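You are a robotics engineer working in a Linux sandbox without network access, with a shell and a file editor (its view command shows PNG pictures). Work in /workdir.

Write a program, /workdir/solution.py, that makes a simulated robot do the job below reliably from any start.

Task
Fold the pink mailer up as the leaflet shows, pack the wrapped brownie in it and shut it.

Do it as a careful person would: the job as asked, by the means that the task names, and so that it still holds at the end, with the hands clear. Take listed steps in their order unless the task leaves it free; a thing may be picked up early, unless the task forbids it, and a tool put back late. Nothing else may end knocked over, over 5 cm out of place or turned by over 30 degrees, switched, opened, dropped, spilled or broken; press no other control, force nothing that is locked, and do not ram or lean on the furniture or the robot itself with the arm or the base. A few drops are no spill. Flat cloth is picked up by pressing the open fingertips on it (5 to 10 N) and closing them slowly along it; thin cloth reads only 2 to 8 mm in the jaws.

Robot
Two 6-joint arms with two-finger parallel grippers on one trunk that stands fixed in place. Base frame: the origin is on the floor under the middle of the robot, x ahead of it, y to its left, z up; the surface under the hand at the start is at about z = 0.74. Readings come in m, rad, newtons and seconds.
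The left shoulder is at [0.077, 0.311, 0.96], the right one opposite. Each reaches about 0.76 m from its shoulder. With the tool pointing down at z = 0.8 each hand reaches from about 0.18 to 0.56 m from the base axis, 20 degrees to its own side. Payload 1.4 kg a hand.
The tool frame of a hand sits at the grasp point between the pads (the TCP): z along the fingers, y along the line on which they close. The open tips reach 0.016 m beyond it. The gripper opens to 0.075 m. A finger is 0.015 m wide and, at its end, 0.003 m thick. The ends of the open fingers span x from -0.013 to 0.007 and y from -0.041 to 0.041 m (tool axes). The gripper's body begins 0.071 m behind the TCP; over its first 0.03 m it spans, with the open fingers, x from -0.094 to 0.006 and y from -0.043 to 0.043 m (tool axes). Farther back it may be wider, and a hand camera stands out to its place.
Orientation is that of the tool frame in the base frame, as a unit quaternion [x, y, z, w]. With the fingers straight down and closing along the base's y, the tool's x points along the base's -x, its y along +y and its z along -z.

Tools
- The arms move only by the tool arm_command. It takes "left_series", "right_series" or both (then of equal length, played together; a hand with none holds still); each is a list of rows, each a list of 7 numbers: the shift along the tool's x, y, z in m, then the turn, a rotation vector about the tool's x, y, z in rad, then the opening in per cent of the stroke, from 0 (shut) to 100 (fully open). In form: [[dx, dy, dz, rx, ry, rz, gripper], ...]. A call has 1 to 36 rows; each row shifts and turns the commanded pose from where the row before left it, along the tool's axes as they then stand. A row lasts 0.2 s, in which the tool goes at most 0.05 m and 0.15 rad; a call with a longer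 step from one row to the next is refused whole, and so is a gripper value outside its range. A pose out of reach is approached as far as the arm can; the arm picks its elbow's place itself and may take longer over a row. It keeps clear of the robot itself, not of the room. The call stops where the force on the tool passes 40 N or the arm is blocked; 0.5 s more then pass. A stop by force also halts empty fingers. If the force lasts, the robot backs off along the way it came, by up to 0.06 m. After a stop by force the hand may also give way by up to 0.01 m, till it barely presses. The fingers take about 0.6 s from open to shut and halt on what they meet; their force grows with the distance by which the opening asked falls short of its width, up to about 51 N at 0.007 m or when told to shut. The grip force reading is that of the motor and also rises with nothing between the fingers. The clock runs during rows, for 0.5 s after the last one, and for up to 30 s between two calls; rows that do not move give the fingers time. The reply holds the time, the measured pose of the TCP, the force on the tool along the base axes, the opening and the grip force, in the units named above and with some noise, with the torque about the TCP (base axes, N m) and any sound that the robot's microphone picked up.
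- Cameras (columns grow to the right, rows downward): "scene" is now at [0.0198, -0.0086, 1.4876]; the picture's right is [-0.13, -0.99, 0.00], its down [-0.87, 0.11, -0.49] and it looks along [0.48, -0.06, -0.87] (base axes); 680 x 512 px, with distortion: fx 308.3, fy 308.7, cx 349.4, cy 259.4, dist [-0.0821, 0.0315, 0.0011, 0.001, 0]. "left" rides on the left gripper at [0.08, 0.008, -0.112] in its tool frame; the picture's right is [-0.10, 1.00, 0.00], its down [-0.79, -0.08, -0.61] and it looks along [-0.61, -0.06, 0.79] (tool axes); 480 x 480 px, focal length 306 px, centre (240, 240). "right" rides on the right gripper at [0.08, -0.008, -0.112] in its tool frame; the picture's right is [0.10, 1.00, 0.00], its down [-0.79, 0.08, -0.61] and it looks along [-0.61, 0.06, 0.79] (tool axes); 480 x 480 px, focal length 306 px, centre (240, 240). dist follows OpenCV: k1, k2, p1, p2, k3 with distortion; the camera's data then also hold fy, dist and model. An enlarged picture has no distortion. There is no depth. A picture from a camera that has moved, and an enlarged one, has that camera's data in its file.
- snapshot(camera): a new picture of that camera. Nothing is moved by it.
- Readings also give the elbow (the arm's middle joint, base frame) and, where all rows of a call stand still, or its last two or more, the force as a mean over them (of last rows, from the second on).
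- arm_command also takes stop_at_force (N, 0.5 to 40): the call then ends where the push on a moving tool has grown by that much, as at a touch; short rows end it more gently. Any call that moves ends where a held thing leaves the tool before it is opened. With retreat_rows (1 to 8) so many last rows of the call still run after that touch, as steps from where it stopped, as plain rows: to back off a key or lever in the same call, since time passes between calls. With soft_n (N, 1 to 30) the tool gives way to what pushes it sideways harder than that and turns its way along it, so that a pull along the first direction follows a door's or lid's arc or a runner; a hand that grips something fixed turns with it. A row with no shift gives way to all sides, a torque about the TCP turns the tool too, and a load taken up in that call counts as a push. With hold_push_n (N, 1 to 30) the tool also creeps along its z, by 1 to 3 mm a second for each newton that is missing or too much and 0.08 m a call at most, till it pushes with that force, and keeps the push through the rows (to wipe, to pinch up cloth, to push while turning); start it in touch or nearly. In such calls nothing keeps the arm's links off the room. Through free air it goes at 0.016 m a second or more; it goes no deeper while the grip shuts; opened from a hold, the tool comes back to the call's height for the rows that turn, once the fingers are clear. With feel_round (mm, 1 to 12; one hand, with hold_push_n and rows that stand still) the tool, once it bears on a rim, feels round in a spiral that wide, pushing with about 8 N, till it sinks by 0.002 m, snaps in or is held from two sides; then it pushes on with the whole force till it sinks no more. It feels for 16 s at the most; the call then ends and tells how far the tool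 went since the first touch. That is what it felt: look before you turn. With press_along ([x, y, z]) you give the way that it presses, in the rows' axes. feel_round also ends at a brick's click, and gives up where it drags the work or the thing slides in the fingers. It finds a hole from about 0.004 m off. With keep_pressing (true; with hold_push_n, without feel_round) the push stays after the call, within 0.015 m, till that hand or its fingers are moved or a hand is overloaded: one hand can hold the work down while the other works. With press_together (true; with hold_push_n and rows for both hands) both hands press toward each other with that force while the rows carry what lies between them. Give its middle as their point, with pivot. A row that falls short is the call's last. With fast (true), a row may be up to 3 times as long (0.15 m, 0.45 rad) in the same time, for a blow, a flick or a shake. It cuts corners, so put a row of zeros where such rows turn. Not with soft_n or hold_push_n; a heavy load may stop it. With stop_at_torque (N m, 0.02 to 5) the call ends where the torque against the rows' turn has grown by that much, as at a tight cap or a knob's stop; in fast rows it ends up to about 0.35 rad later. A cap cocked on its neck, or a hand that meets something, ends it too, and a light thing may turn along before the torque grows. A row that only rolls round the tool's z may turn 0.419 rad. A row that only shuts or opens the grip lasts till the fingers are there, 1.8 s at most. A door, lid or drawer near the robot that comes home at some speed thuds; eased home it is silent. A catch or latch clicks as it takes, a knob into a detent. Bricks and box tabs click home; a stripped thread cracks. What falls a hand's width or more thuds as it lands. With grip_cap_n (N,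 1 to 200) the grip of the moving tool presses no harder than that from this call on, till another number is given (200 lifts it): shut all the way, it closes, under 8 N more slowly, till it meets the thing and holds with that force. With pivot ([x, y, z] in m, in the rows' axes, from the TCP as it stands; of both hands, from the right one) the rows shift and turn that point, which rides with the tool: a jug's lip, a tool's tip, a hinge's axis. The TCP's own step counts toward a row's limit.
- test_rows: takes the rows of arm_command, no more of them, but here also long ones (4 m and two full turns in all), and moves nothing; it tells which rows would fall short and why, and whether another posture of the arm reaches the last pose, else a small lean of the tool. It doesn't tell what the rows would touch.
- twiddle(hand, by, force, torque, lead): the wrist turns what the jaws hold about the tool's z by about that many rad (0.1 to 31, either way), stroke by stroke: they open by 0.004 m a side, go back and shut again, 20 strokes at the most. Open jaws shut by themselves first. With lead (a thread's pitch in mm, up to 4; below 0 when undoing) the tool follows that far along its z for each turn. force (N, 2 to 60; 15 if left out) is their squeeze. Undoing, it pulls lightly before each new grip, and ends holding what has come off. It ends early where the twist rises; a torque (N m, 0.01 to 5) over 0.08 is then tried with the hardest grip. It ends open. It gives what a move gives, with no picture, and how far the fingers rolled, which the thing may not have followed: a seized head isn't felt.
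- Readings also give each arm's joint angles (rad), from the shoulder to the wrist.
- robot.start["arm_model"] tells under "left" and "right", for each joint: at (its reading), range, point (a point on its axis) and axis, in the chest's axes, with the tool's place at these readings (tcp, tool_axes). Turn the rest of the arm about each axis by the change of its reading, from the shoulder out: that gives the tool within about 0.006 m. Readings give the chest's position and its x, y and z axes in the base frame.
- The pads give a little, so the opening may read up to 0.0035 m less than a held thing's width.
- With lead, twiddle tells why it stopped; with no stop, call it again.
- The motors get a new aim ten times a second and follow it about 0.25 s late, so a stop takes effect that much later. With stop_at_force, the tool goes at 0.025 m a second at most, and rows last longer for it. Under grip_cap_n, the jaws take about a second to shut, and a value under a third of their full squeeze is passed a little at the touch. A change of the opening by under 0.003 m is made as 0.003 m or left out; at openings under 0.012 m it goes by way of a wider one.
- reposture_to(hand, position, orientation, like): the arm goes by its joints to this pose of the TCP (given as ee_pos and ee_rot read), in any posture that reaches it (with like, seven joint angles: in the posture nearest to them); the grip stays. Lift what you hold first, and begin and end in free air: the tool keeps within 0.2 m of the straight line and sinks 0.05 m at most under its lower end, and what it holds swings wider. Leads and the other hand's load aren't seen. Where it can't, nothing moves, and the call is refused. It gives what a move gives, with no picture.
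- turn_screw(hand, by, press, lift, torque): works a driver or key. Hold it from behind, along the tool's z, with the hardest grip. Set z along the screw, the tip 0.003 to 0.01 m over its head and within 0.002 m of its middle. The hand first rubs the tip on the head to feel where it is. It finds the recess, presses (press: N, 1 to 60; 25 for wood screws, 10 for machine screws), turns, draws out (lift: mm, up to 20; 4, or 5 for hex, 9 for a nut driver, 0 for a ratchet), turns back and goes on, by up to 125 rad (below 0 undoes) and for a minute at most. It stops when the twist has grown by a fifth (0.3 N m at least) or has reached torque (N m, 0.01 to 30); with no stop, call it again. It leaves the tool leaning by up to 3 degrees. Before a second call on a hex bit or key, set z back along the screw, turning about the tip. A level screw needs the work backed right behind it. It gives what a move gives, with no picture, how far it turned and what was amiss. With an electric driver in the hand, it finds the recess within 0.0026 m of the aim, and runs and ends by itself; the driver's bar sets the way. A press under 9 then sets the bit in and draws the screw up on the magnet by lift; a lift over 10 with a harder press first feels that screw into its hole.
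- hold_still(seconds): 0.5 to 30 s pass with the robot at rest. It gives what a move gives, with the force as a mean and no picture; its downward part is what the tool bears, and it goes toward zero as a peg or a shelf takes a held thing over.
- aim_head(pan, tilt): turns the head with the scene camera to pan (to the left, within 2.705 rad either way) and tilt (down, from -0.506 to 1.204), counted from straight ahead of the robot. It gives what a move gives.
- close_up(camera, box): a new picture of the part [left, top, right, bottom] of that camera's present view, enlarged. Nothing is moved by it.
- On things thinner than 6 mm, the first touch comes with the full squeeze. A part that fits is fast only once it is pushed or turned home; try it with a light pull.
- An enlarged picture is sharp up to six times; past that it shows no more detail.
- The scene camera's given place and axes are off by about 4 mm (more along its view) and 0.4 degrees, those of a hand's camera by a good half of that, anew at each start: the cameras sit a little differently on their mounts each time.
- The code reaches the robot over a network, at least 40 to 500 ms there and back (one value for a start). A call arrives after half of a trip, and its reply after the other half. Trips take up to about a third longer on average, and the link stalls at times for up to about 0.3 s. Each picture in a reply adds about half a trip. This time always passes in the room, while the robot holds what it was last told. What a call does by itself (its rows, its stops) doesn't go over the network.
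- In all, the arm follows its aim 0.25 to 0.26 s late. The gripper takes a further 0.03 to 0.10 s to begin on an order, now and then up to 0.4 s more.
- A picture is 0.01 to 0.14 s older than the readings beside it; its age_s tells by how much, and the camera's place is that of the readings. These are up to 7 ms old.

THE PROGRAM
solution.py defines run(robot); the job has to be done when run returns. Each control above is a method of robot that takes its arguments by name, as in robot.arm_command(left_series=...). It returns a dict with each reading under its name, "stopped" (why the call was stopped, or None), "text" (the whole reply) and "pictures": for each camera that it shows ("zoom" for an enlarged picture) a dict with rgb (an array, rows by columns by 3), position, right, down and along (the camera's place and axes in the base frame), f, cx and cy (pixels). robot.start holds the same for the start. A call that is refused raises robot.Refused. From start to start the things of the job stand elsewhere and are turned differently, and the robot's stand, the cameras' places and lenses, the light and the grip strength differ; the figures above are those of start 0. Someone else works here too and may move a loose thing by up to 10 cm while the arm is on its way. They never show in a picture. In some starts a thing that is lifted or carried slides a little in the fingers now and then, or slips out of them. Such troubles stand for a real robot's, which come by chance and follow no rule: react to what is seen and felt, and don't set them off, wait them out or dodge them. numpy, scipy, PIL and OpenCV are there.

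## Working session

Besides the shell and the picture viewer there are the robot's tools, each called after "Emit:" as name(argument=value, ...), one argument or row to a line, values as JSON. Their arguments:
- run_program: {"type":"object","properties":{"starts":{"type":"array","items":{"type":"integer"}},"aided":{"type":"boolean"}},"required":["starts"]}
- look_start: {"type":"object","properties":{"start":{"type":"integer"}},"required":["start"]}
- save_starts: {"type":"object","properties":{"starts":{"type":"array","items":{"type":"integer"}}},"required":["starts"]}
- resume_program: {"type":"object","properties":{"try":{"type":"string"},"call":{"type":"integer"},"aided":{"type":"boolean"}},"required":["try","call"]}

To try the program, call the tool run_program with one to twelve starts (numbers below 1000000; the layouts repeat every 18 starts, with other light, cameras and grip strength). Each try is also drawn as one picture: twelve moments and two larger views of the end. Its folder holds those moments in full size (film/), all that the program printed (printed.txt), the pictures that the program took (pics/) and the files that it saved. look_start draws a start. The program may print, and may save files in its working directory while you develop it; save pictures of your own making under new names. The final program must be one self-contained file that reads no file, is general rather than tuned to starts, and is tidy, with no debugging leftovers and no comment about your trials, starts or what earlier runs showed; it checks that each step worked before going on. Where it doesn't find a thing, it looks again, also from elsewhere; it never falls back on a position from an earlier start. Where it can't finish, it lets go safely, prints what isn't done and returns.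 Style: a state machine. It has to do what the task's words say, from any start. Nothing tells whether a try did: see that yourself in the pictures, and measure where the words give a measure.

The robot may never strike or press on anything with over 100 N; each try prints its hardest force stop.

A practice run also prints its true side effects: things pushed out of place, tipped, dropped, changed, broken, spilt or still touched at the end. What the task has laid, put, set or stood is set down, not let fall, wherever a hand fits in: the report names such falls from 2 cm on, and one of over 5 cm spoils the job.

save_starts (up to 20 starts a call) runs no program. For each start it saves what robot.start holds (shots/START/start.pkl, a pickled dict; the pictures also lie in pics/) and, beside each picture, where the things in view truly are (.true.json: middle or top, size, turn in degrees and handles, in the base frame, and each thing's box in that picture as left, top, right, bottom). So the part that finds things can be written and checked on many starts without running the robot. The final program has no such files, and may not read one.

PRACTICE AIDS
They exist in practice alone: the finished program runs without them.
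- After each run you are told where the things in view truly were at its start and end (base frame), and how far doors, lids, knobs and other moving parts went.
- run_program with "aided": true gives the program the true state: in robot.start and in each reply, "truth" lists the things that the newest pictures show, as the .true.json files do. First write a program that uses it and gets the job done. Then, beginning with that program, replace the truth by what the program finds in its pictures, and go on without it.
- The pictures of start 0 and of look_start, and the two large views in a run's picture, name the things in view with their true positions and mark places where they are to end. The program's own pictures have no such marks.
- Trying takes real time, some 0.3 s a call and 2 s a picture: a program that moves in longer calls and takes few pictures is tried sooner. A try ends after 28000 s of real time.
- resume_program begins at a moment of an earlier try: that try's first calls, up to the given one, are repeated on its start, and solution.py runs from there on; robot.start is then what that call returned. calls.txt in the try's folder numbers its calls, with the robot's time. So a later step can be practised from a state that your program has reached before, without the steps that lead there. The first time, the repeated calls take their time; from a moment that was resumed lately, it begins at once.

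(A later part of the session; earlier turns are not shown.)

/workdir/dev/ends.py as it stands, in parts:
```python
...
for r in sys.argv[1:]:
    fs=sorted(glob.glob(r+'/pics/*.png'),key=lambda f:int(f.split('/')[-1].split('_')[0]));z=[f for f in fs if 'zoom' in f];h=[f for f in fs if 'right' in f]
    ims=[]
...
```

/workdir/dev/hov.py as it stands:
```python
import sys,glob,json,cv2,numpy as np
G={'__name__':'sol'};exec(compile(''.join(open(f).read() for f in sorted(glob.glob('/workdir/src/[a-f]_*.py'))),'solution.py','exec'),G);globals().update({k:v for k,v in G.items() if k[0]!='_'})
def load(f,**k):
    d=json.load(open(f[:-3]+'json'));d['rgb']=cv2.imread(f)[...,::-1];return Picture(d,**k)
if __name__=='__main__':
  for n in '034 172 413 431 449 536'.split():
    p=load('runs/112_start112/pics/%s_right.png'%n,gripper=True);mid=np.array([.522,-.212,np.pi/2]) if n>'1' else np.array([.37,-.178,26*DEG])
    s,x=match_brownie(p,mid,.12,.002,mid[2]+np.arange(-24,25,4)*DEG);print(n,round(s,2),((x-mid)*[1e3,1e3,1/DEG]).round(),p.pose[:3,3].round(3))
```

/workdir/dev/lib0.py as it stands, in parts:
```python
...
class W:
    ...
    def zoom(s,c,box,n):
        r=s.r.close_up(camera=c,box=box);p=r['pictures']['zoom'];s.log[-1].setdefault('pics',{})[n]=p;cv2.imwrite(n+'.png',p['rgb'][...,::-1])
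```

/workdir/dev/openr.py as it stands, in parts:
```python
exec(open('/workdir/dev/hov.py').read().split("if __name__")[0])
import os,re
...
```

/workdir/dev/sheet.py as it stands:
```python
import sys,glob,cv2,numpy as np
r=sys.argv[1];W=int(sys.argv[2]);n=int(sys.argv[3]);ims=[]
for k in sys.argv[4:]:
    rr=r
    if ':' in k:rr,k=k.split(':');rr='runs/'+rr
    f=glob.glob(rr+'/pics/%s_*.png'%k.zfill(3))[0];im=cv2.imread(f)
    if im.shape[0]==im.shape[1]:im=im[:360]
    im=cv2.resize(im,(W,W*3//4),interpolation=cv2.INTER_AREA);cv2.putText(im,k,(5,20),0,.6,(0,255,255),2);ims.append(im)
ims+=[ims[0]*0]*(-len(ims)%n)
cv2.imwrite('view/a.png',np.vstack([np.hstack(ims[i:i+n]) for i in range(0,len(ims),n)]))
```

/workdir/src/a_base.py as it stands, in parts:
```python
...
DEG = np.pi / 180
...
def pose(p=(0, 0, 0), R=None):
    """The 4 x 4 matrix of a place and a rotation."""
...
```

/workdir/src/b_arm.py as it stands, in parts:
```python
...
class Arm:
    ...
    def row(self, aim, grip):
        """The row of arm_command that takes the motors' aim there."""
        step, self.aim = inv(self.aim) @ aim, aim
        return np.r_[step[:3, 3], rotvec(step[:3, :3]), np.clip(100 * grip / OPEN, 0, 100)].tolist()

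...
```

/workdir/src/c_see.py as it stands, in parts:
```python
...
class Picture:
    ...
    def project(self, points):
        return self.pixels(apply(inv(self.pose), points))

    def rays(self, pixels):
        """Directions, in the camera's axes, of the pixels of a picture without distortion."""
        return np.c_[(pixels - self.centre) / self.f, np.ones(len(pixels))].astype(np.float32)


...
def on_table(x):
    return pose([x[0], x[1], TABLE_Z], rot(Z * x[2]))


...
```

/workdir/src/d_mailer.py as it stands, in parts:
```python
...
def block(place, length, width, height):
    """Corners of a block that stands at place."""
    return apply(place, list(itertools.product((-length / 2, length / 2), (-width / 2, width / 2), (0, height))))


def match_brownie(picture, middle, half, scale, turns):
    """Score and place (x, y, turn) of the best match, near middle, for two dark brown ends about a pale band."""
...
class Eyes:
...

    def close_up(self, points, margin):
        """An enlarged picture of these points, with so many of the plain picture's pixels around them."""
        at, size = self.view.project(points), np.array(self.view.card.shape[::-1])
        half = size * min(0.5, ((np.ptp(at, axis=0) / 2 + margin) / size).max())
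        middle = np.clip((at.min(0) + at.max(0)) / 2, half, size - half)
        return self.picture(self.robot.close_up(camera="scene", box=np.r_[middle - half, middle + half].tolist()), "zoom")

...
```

View /workdir/view/a.png

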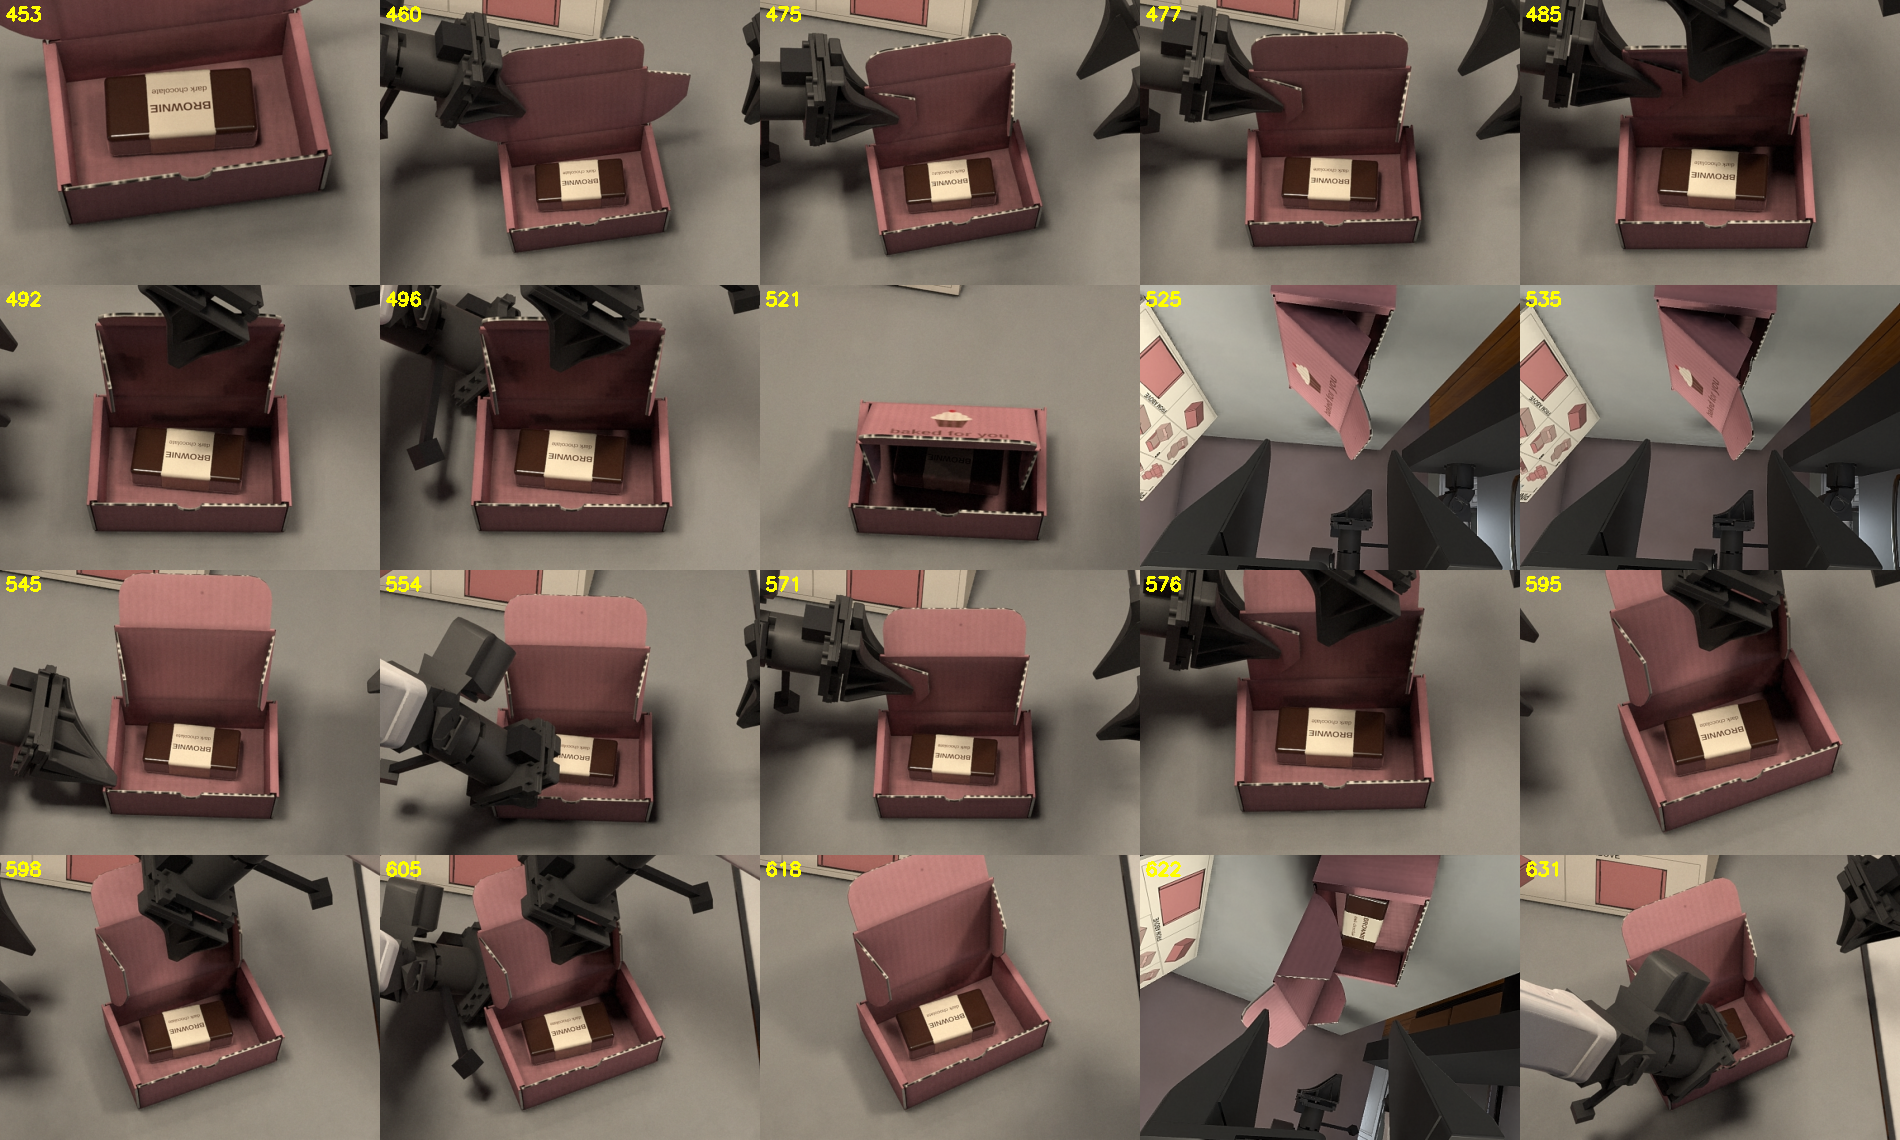

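```bash
cd /workdir && python3 dev/sheet.py runs/116_start123 316 6 456 457 465 482 483 486 489 492 500 525 531 539 557 564 573 577 597 602 623 640 659 665 673 680 699 735 768 775 793 856 864 871 890 939 1003 1010
```

```text
(no output)
```

View /workdir/view/a.png

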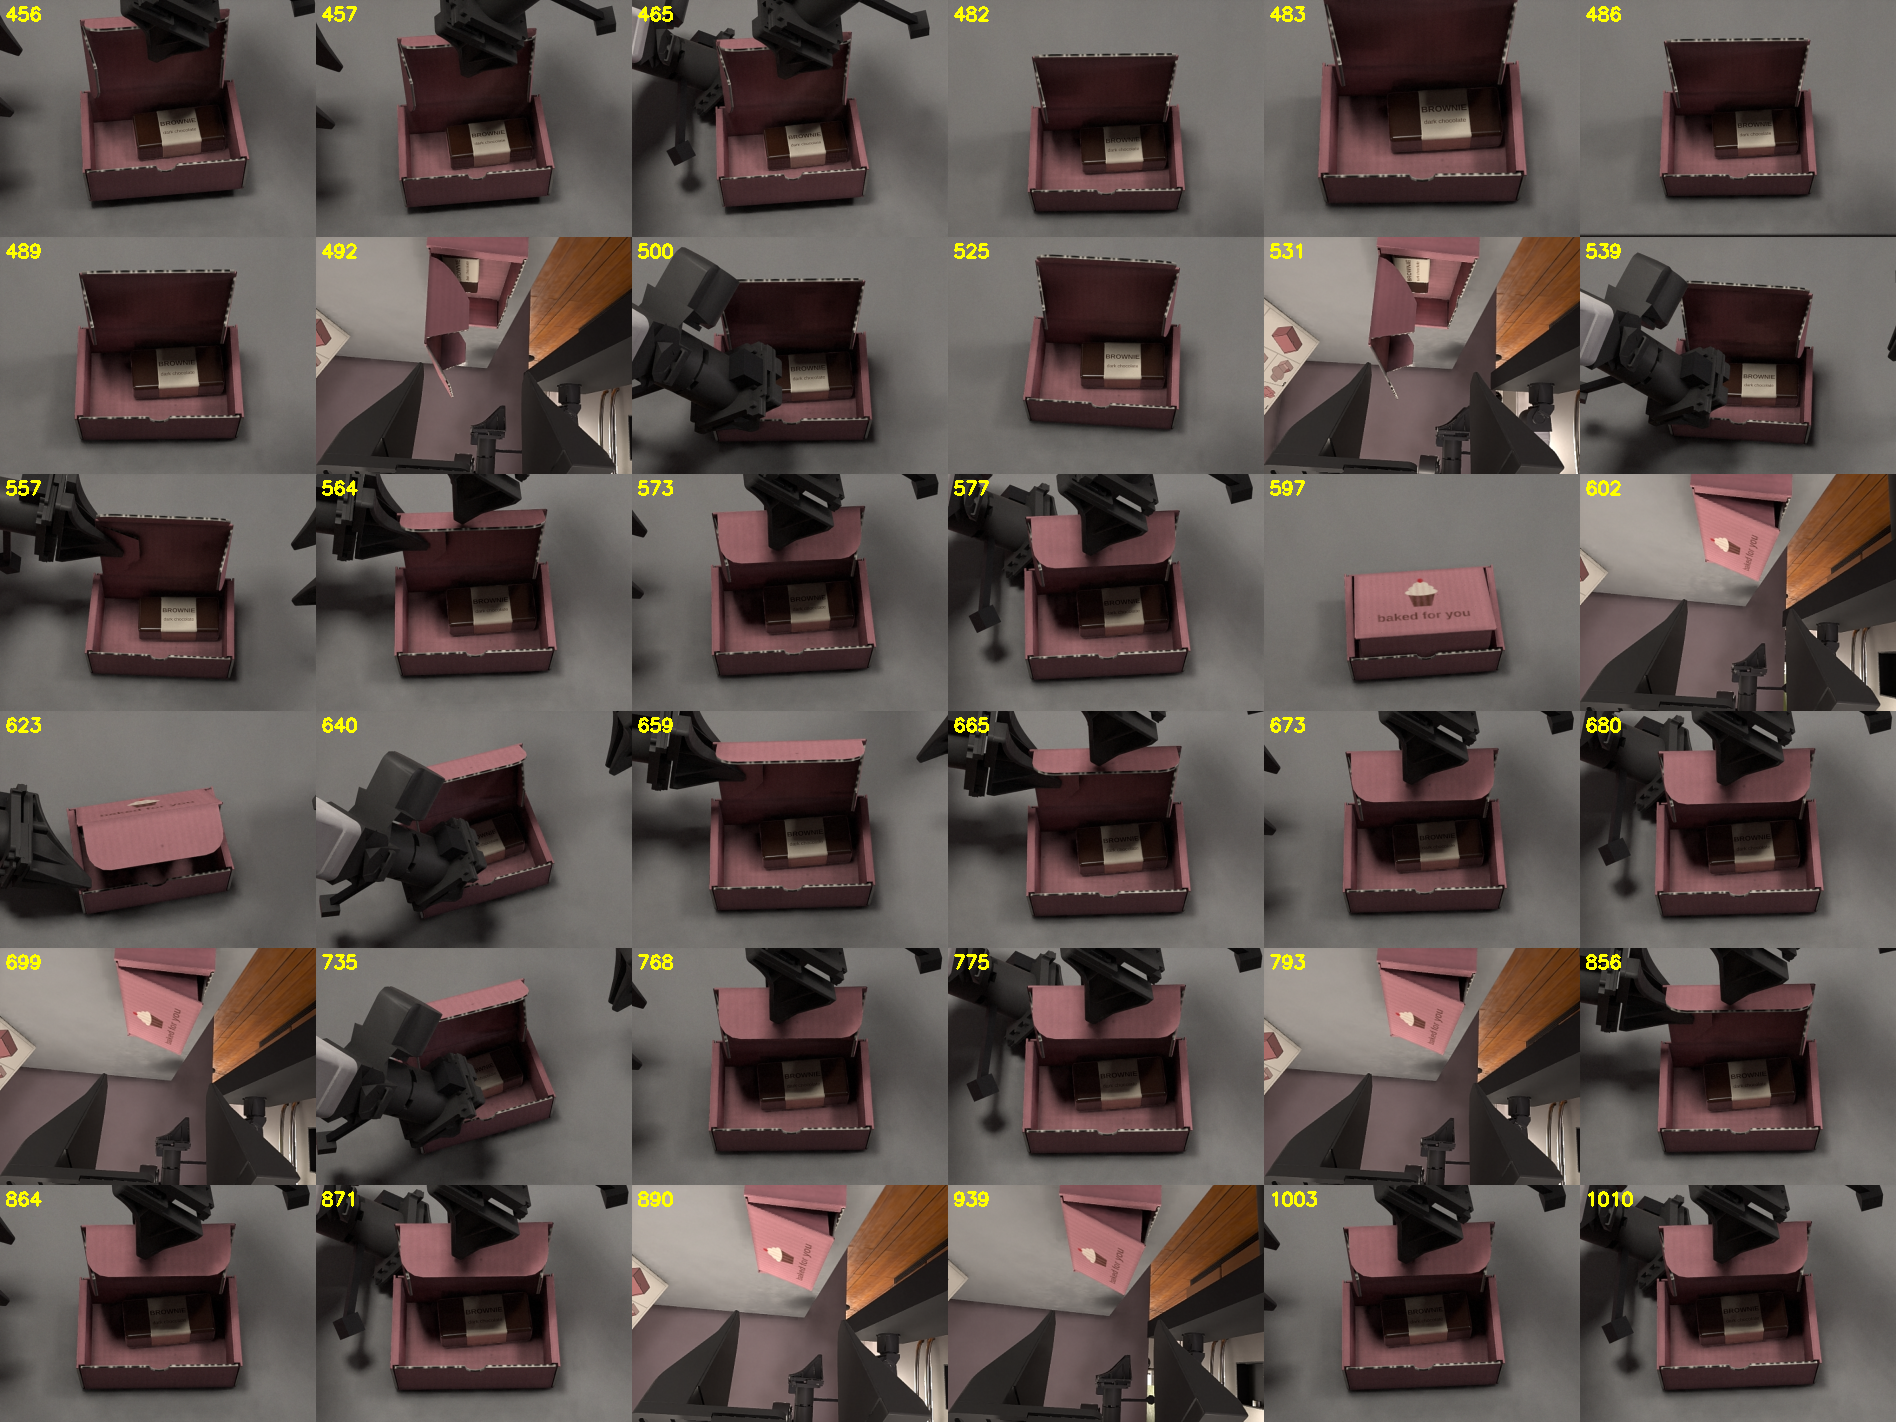

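```bash
cd /workdir && cat > dev/hov2.py <<'E'
exec(open('/workdir/dev/hov.py').read().split("if __name__")[0])
num=lambda f:int(f.split('/')[-1].split('_')[0])
ims=[]
for r in sorted(glob.glob('runs/11[56]_*')):
    fs=sorted(glob.glob(r+'/pics/*.png'),key=num)
    for a,b,f in zip(fs,fs[1:],fs[2:]):
        if 'scene' in a and 'zoom' in b and 'right' in f and num(f)-num(b)>=3 and num(a)>12:
            z=load(b);c=z.pose[:3,3]+z.pose[:3,2]*0; d=z.pose[:3,:3]@z.rays(np.array([[340.,256]]))[0];mid=c+d*(.74-c[2])/d[2]
            _,x=match_brownie(z,mid,.1,.002,np.arange(0,180,6)*DEG);s0,x=match_brownie(z,x,.09,.001,x[2]+np.arange(-4.5,5,1.5)*DEG)
            p=load(f,gripper=True);s,y=match_brownie(p,x,.12,.002,x[2]+np.arange(-24,25,4)*DEG)
            # grasp point in the hand's frame
            print(r[-3:],num(f),'scene %.2f'%s0,(x*[1e3,1e3,1/DEG]).round(),'hand %.2f'%s,((y-x)*[1e3,1e3,1/DEG]).round(),p.pose[:3,3].round(3))
            if r[-3:] in('118','123','120'):
                im=p.rgb[...,::-1].copy();cv2.polylines(im,[np.int32(p.project(block(on_table(y)@pose(Z*.028),.105,.052,0)[[0,2,6,4]]))],True,(0,255,0),1);cv2.putText(im,r[-3:]+' %d'%num(f),(5,20),0,.6,(0,255,255),2);ims.append(cv2.resize(im[:380],None,fx=.78,fy=.78))
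ims+=[ims[0]*0]*(-len(ims)%5);cv2.imwrite('view/a.png',np.vstack([np.hstack(ims[i:i+5]) for i in range(0,len(ims),5)]))
E
OMP_NUM_THREADS=1 python3 dev/hov2.py
```

```text
113 37 scene 0.85 [ 443. -250.    0.] hand 0.70 [ 2. -6.  4.] [ 0.365 -0.266  0.923]
113 352 scene 0.87 [ 520. -224.   88.] hand 0.80 [8. 2. 4.] [ 0.534 -0.343  0.899]
114 31 scene 0.83 [ 398. -151.  128.] hand 0.77 [-10.  -2.   4.] [ 0.461 -0.219  0.909]
114 350 scene 0.81 [ 523. -231.   90.] hand 0.69 [-10.   6.   0.] [ 0.528 -0.358  0.886]
115 323 scene 0.86 [ 536. -223.  171.] hand 0.62 [2. 4. 0.] [ 0.426 -0.207  0.906]
116 36 scene 0.88 [332. -60.  96.] hand 0.66 [0. 2. 4.] [ 0.355 -0.143  0.921]
116 356 scene 0.81 [ 514. -226.   87.] hand 0.73 [6. 0. 4.] [ 0.522 -0.345  0.9  ]
117 33 scene 0.84 [ 354. -115.   57.] hand 0.64 [ 6. -4. -4.] [ 0.325 -0.185  0.925]
117 362 scene 0.85 [ 519. -203.   90.] hand 0.75 [ 6.  0. -4.] [ 0.53  -0.317  0.9  ]
118 33 scene 0.85 [481. -62.  -3.] hand 0.49 [ 14. -10.   0.] [ 0.384 -0.065  0.906]
118 345 scene 0.81 [ 488. -171.  102.] hand 0.76 [10. -4. -4.] [ 0.539 -0.282  0.902]
118 385 scene 0.82 [ 485. -170.  101.] hand 0.75 [10. -4.  0.] [ 0.536 -0.282  0.903]
118 416 scene 0.82 [ 485. -170.  101.] hand 0.74 [10. -8.  0.] [ 0.536 -0.283  0.901]
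118 438 scene 0.86 [ 484. -171.  102.] hand 0.76 [12. -6. -4.] [ 0.536 -0.282  0.902]
119 36 scene 0.84 [ 369. -167.   58.] hand 0.68 [12.  2. -4.] [ 0.331 -0.234  0.921]
119 236 scene 0.80 [ 514. -228.   84.] hand 0.68 [12.  2.  0.] [ 0.513 -0.307  0.923]
119 400 scene 0.81 [ 508. -238.   98.] hand 0.73 [12.  4.  0.] [ 0.534 -0.35   0.906]
120 36 scene 0.87 [ 278. -187.   99.] hand 0.74 [  0. -18.  -4.] [ 0.31  -0.277  0.924]
120 366 scene 0.84 [ 511. -193.   90.] hand 0.72 [  2. -10.  -8.] [ 0.523 -0.32   0.899]
120 403 scene 0.87 [ 475. -201.   88.] hand 0.72 [  0. -10.  -8.] [ 0.48  -0.327  0.897]
123 33 scene 0.88 [ 465. -103.  104.] hand 0.64 [-16.   0.  -8.] [ 0.482 -0.177  0.924]
123 59 scene 0.88 [ 471. -103.  104.] hand 0.65 [-8.  2.  0.] [ 0.489 -0.179  0.922]
123 382 scene 0.84 [ 525. -195.   83.] hand 0.72 [-6.  0.  0.] [ 0.509 -0.311  0.901]
125 37 scene 0.86 [ 533. -117.  172.] hand 0.63 [ 4.  4. -4.] [ 0.411 -0.105  0.906]
125 354 scene 0.84 [ 521. -223.   90.] hand 0.73 [-4. 10. -4.] [ 0.514 -0.348  0.893]
130 35 scene 0.85 [ 375. -181.   26.] hand 0.59 [-8. -2.  0.] [ 0.306 -0.222  0.926]
130 345 scene 0.87 [ 520. -208.   90.] hand 0.68 [-8. -2.  0.] [ 0.529 -0.326  0.893]
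```

View /workdir/view/a.png

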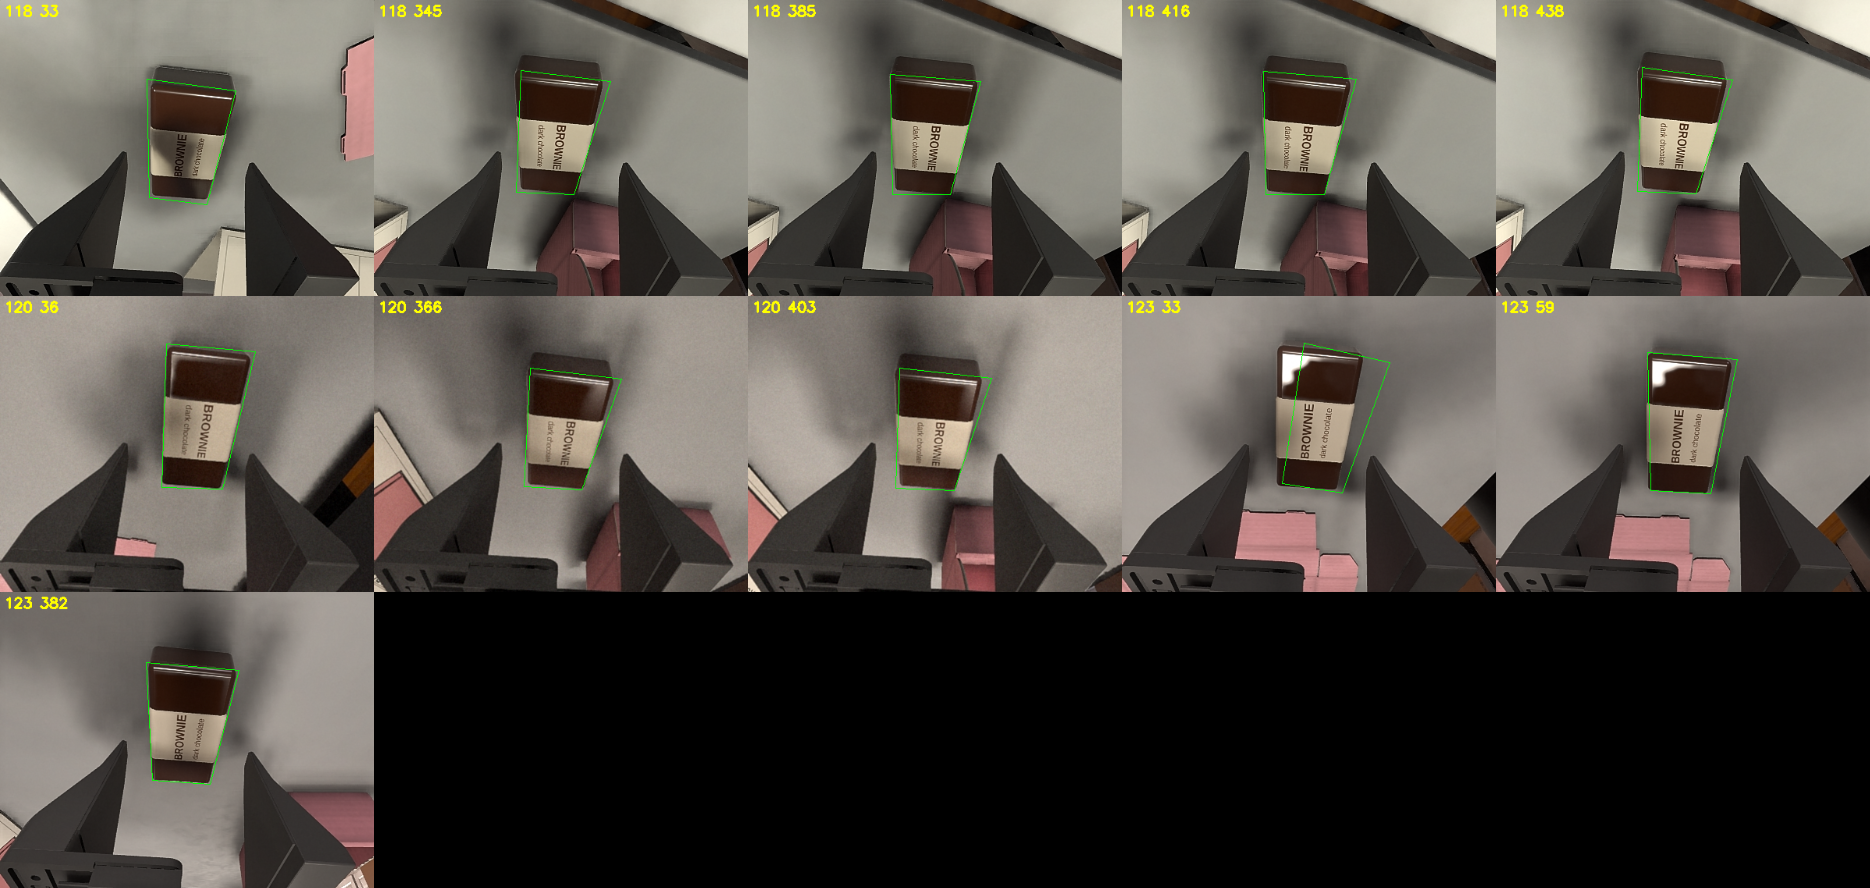

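```bash
cd /workdir && cat > dev/tk.py <<'E'
import sys,glob,cv2,numpy as np
num=lambda f:int(f.split('/')[-1].split('_')[0]);ims=[]
for r in sorted(glob.glob('runs/11[56]_*')):
    z=sorted(glob.glob(r+'/pics/*zoom.png'),key=num);f={'118':r+'/pics/485_zoom.png','123':r+'/pics/435_zoom.png'}.get(r[-3:],z[-6])
    im=cv2.resize(cv2.imread(f)[:300,120:560],None,fx=1.08,fy=1.08);im=np.uint8(255*(im/255)**.6);cv2.putText(im,r[-3:]+' %d'%num(f),(5,300),0,.6,(0,255,255),2);ims.append(im)
ims+=[ims[0]*0]*(-len(ims)%4);cv2.imwrite('view/a.png',np.vstack([np.hstack(ims[i:i+4]) for i in range(0,len(ims),4)]))
E
python3 dev/tk.py
```

```text
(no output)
```

View /workdir/view/a.png

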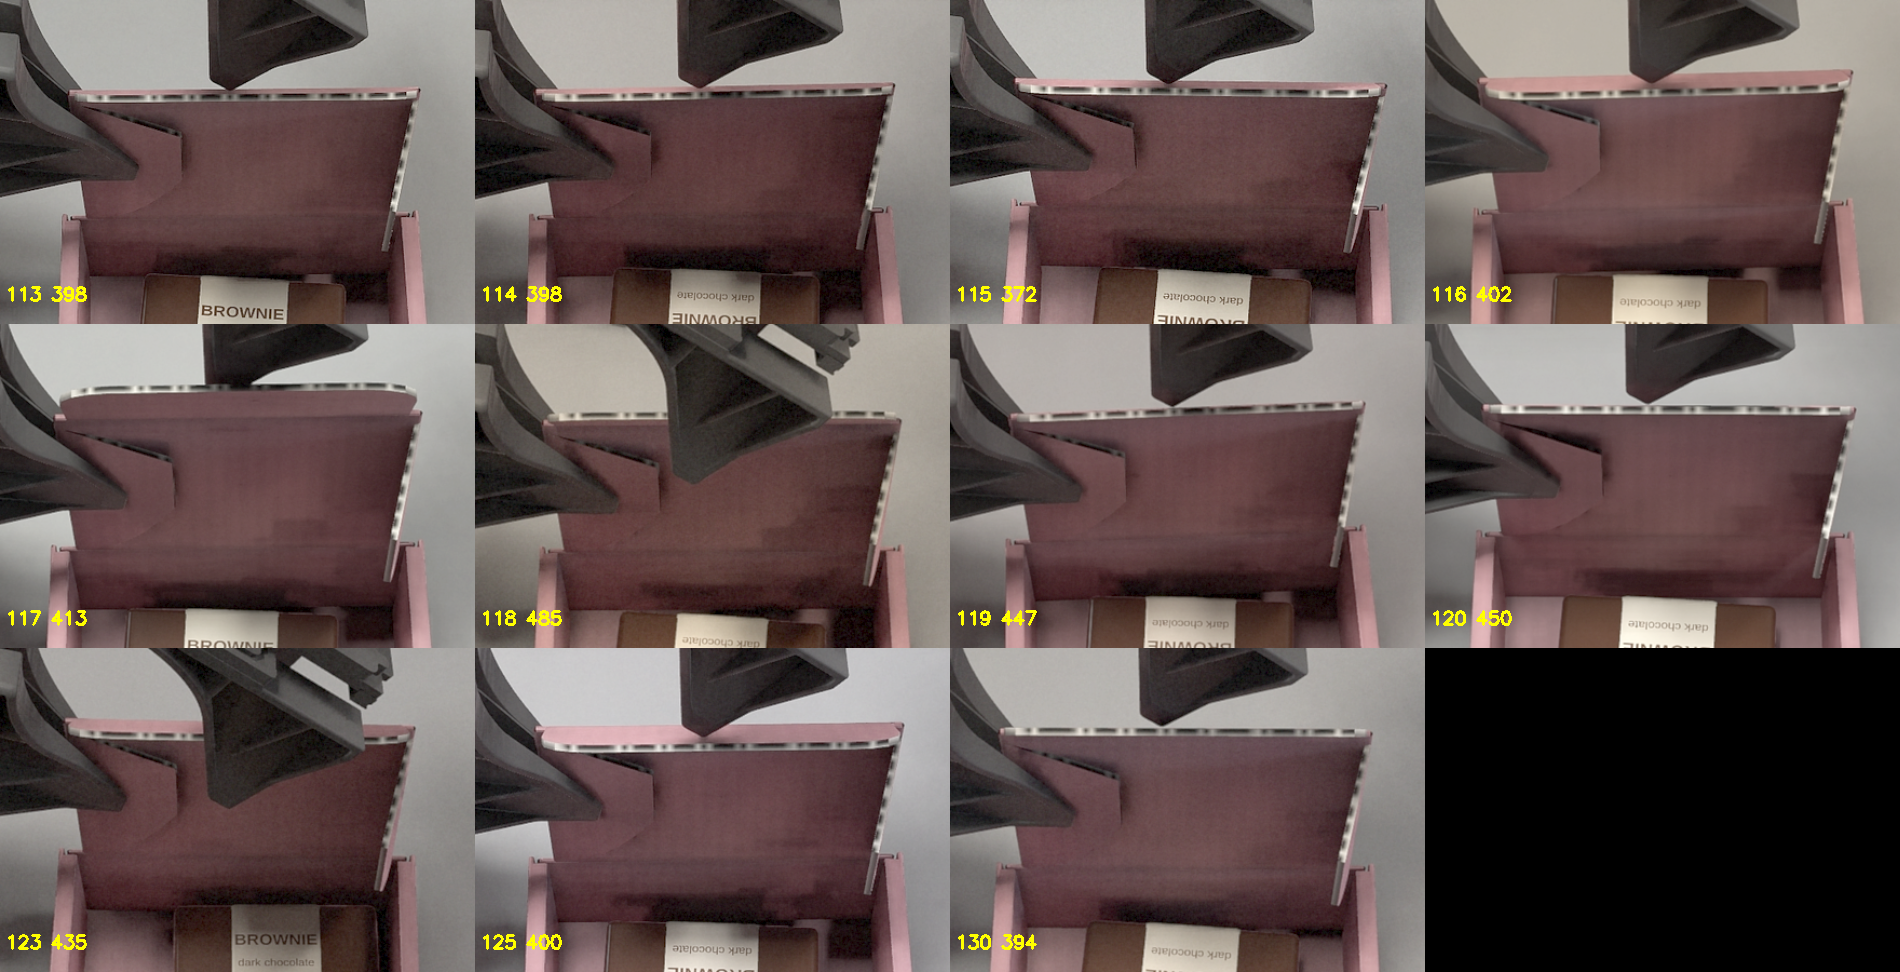

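```bash
cd /workdir && cat > dev/tk2.py <<'E'
exec(open('/workdir/dev/hov.py').read().split("if __name__")[0])
num=lambda f:int(f.split('/')[-1].split('_')[0])
for r in sorted(glob.glob('runs/11[56]_*')):
    z=sorted(glob.glob(r+'/pics/*zoom.png'),key=num);f={'118':r+'/pics/485_zoom.png','123':r+'/pics/435_zoom.png'}.get(r[-3:],z[-6]);k=z.index(f)
    C=[l.split() for l in open(r+'/calls.txt')];cz=[i for i,c in enumerate(C) if c[3]=='close_up']
    ts=lambda a,b:' '.join('%.1f%s'%(float(C[i][1])-float(C[i-1][1]),'' if C[i][3]=='arm_command' else C[i][3][0]) for i in range(a+1,b+1))
    print(r[-3:],len(cz),len(z),'|',ts(cz[k-1],cz[k]),'||',ts(cz[k],cz[k+1]))
E
python3 dev/tk2.py; ls -d runs/100_* runs/099_*; grep -h -A22 "== shut_lid" runs/100_start21/log.txt runs/100_start26/log.txt | cut -c1-170
```

```text
113 52 52 | 4.7 4.6 2.8 1.1 1.2 1.6 0.3c || 3.4 1.5 1.6 2.9 4.4 0.3c
114 55 55 | 4.5 4.6 3.0 1.2 1.9 1.2 1.2 1.2 0.2c || 4.3 1.7 1.6 2.4 4.1 0.3c
115 49 49 | 3.8 4.8 2.5 2.3 1.3 1.4 1.3 1.4 1.3 0.4c || 4.0 1.6 1.8 1.6 4.2 0.4c
116 55 55 | 4.0 4.8 2.5 1.4 1.8 1.4 0.4c || 3.5 1.6 1.9 3.0 4.6 0.4c
117 56 56 | 4.2 4.4 2.9 1.9 1.1 1.1 1.1 1.0 1.1 1.1 1.1 0.1c || 2.7 1.3 1.5 2.5 4.3 0.1c
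118 109 109 | 3.0 5.7 2.4 1.0 1.0 2.0 0.0c || 3.4 1.3 1.4 1.0 1.4 4.1 0.1c
119 64 64 | 4.4 4.5 2.6 1.0 1.6 1.0 1.0 0.1c || 3.7 1.3 1.5 1.2 4.0 0.1c
120 64 64 | 4.7 4.5 2.4 1.4 1.0 1.1 1.1 1.2 0.1c || 3.9 1.6 1.5 1.3 4.0 0.2c
123 155 155 | 4.3 5.0 2.4 1.4 1.3 1.3 1.3 2.3 0.4c || 3.6 1.8 1.2 1.3 1.3 1.3 1.2 1.3 1.3 1.3 1.3 1.2 1.3 1.3 1.7 1.3 1.9 2.1 3.7 0.4c
125 53 53 | 4.7 4.7 2.4 1.3 1.2 1.8 0.4c || 3.5 1.6 1.8 2.2 4.5 0.3c
130 53 53 | 3.4 4.5 2.6 2.0 1.1 1.0 1.1 0.1c || 4.3 1.2 1.5 1.5 4.0 0.1c
runs/099_start19
runs/099_start24
runs/099_start30
runs/099_start33
runs/099_start35
runs/100_start21
runs/100_start22
runs/100_start23
runs/100_start26
runs/100_start36
runs/100_start38
== shut_lid call 345 t 845.5
346 shut_lid:1716 R(103,93,202) m(-2,2,3) g30 box(388,-4,742,-87,0) brownie(402,-3,757,-92,0) 
347 shut_lid:1717 R(-15,92,211) m(-0,1,1) g30 
348 shut_lid:1718/fold_tuck:1712/bear_on:1306 R(-11,66,210) m(4,2,-1) g36 F4.0/20 L(-44,56,114) m(1,6,-1) g6:29 F2.7/9 box(392,-6,742,-88,0) brownie(405,-5,757,-92,0) lid
349 shut_lid:1718/fold_tuck:1712/bear_on:1306 R(-12,66,207) m(4,12,8) g43 F4.1/18 L(-43,55,113) m(1,5,-2) g6:30 F2.0/8 tuck=16
350 shut_lid:1718/fold_tuck:1712/bear_on:1315 R(-12,63,206) m(4,10,6) g43 F5.5/15 tuck=18
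351 shut_lid:1718/fold_tuck:1712/bear_on:1315 R(-12,63,205) m(4,9,6) g43 F6.5/13 
352 shut_lid:1718/fold_tuck:1712/bear_on:1315 R(-12,60,204) m(4,6,5) g43 F7.6/12 tuck=23
353 shut_lid:1718/fold_tuck:1712/bear_on:1315 R(-11,57,203) m(4,4,4) g43 F8.4/9 
354 shut_lid:1718/fold_tuck:1712/bear_on:1315 R(-11,54,201) m(4,0,2) g43 F9.2/7 back=90 tuck=30
355 SEE shut_lid:1719/measure:846 [397.2  -7.1 -88.6] err[ 6.2 -0.1 -0.6] met0.57 wr0.09 tuck35/30
356 shut_lid:1720/fold_tuck:1712/bear_on:1306 R(-13,35,164) m(3,-15,-20) g50 F9.3/7 L(-45,49,113) m(4,2,-2) g7:30 F0.9/7 box(389,-8,741,-89,0) brownie(402,-8,757,-94,0) t
357 shut_lid:1720/fold_tuck:1712/bear_on:1306 R(-10,30,152) m(7,-15,-16) g50 F6.1/7 L(-45,49,113) m(4,2,-2) g6:29 tuck=109
358 shut_lid:1720/fold_tuck:1712/bear_on:1306 R(-13,35,151) m(3,-7,-7) g40:7 F3.6/10 L(-47,50,114) m(2,3,-1) g6:29 box(391,-5,741,-88,0) brownie(404,-4,757,-92,0) tuck=11
359 shut_lid:1722/release_wing:1357 L(-49,47,114) m(0,-0,-1) g12 LW=164
360 shut_lid:1722/release_wing:1358 L(-149,29,131) m(1,4,1) g66 box(396,-6,741,-83,0) brownie(408,-5,757,-88,0) lid=5 LW=108
361 SEE shut_lid:1724/measure:846 [402.6  -8.  -83.6] err[ 6.6 -2.  -0.6] met0.73 wr0.05 
362 shut_lid:1725 L(-10,73,11) m(0,-3,-1) g0 
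363 shut_lid:1727 L(-10,66,4) m(-0,1,-2) g0 
364 shut_lid:1727 L(-10,66,4) m(-0,2,-2) g0 
365 shut_lid:1727 L(-10,66,4) m(-0,2,-2) g0 
366 shut_lid:1727 L(-10,66,4) m(0,1,-2) g0 
367 shut_lid:1728 L(-12,65,-1) m(-2,0,-3) g0 F10.0/16 
--
== shut_lid call 342 t 948.7
343 shut_lid:1716 R(101,96,202) m(-4,4,3) g30 
344 shut_lid:1717 R(-14,91,209) m(1,-0,-1) g30 
345 shut_lid:1718/fold_tuck:1712/bear_on:1306 R(-12,67,212) m(3,3,1) g36 F4.0/18 L(-45,58,114) m(1,7,-1) g6:26 F2.7/9 box(407,-4,742,-89,1) brownie(422,-2,758,89,1) lid=2
346 shut_lid:1718/fold_tuck:1712/bear_on:1315 R(-12,66,212) m(4,2,0) g36 F4.8/13 
347 shut_lid:1718/fold_tuck:1712/bear_on:1306 R(-12,55,203) m(4,1,4) g43 F5.0/17 L(-44,57,113) m(2,5,-2) g7:27 F2.0/6 tuck=32
348 shut_lid:1718/fold_tuck:1712/bear_on:1315 R(-12,51,201) m(4,-2,2) g43 F5.8/8 tuck=37
349 SEE shut_lid:1719/measure:846 [400.6  -6.7 -89.6] err[-5.4 -2.7 -0.6] met0.75 wr0.08 tuck39/37
350 shut_lid:1720/fold_tuck:1712/bear_on:1306 R(-14,38,175) m(2,-11,-9) g50 F5.8/6 L(-47,50,113) m(2,5,-2) g6:26 F0.9/7 tuck=78
351 shut_lid:1720/fold_tuck:1712/bear_on:1306 R(-14,39,166) m(3,-7,-2) g50 F4.2/8 L(-47,49,113) m(3,5,-2) g6:26 tuck=93
352 shut_lid:1720/fold_tuck:1712/bear_on:1306 R(-15,39,156) m(2,-3,-3) g39 F4.0/7 L(-48,50,114) m(2,6,-1) g6:25 tuck=114
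353 shut_lid:1722/release_wing:1357 L(-50,46,114) m(-0,1,-1) g11:2 box(405,-3,741,-85,0) brownie(420,0,757,92,0) tuck=116 LW=166
354 shut_lid:1722/release_wing:1358 L(-149,25,132) m(1,0,2) g66 LW=101
355 SEE shut_lid:1724/measure:846 [400.   -5.9 -85.2] err[-5.  -2.9 -0.2] met0.72 wr0.05 
356 shut_lid:1725 L(-10,72,11) m(0,-4,-1) g0 
357 shut_lid:1727 L(-10,65,6) m(0,0,0) g0 
358 shut_lid:1728 L(-13,64,-1) m(-3,-0,-3) g0 F10.0/15 
359 SEE shut_lid:1729/measure:846 [400.3  -5.8 -85.2] err[-5.7 -2.8 -0.2] met0.72 wr0.06 RI102/96
360 shut_lid:1730/bear_on:1306 R(-13,21,146) m(3,2,-0) g39:3 F4.5/13 back=91 lid=10
361 shut_lid:1730/bear_on:1306 R(-13,14,142) m(3,10,7) g39:3 F4.6/12 lid=14
362 shut_lid:1730/bear_on:1315 R(-13,12,141) m(3,8,6) g39:4 F4.9/12 
363 shut_lid:1730/bear_on:1315 R(-14,11,140) m(3,8,5) g39:4 F5.4/8 
364 shut_lid:1730/bear_on:1315 R(-14,9,139) m(3,5,3) g39:2 F5.9/11 lid=18
```

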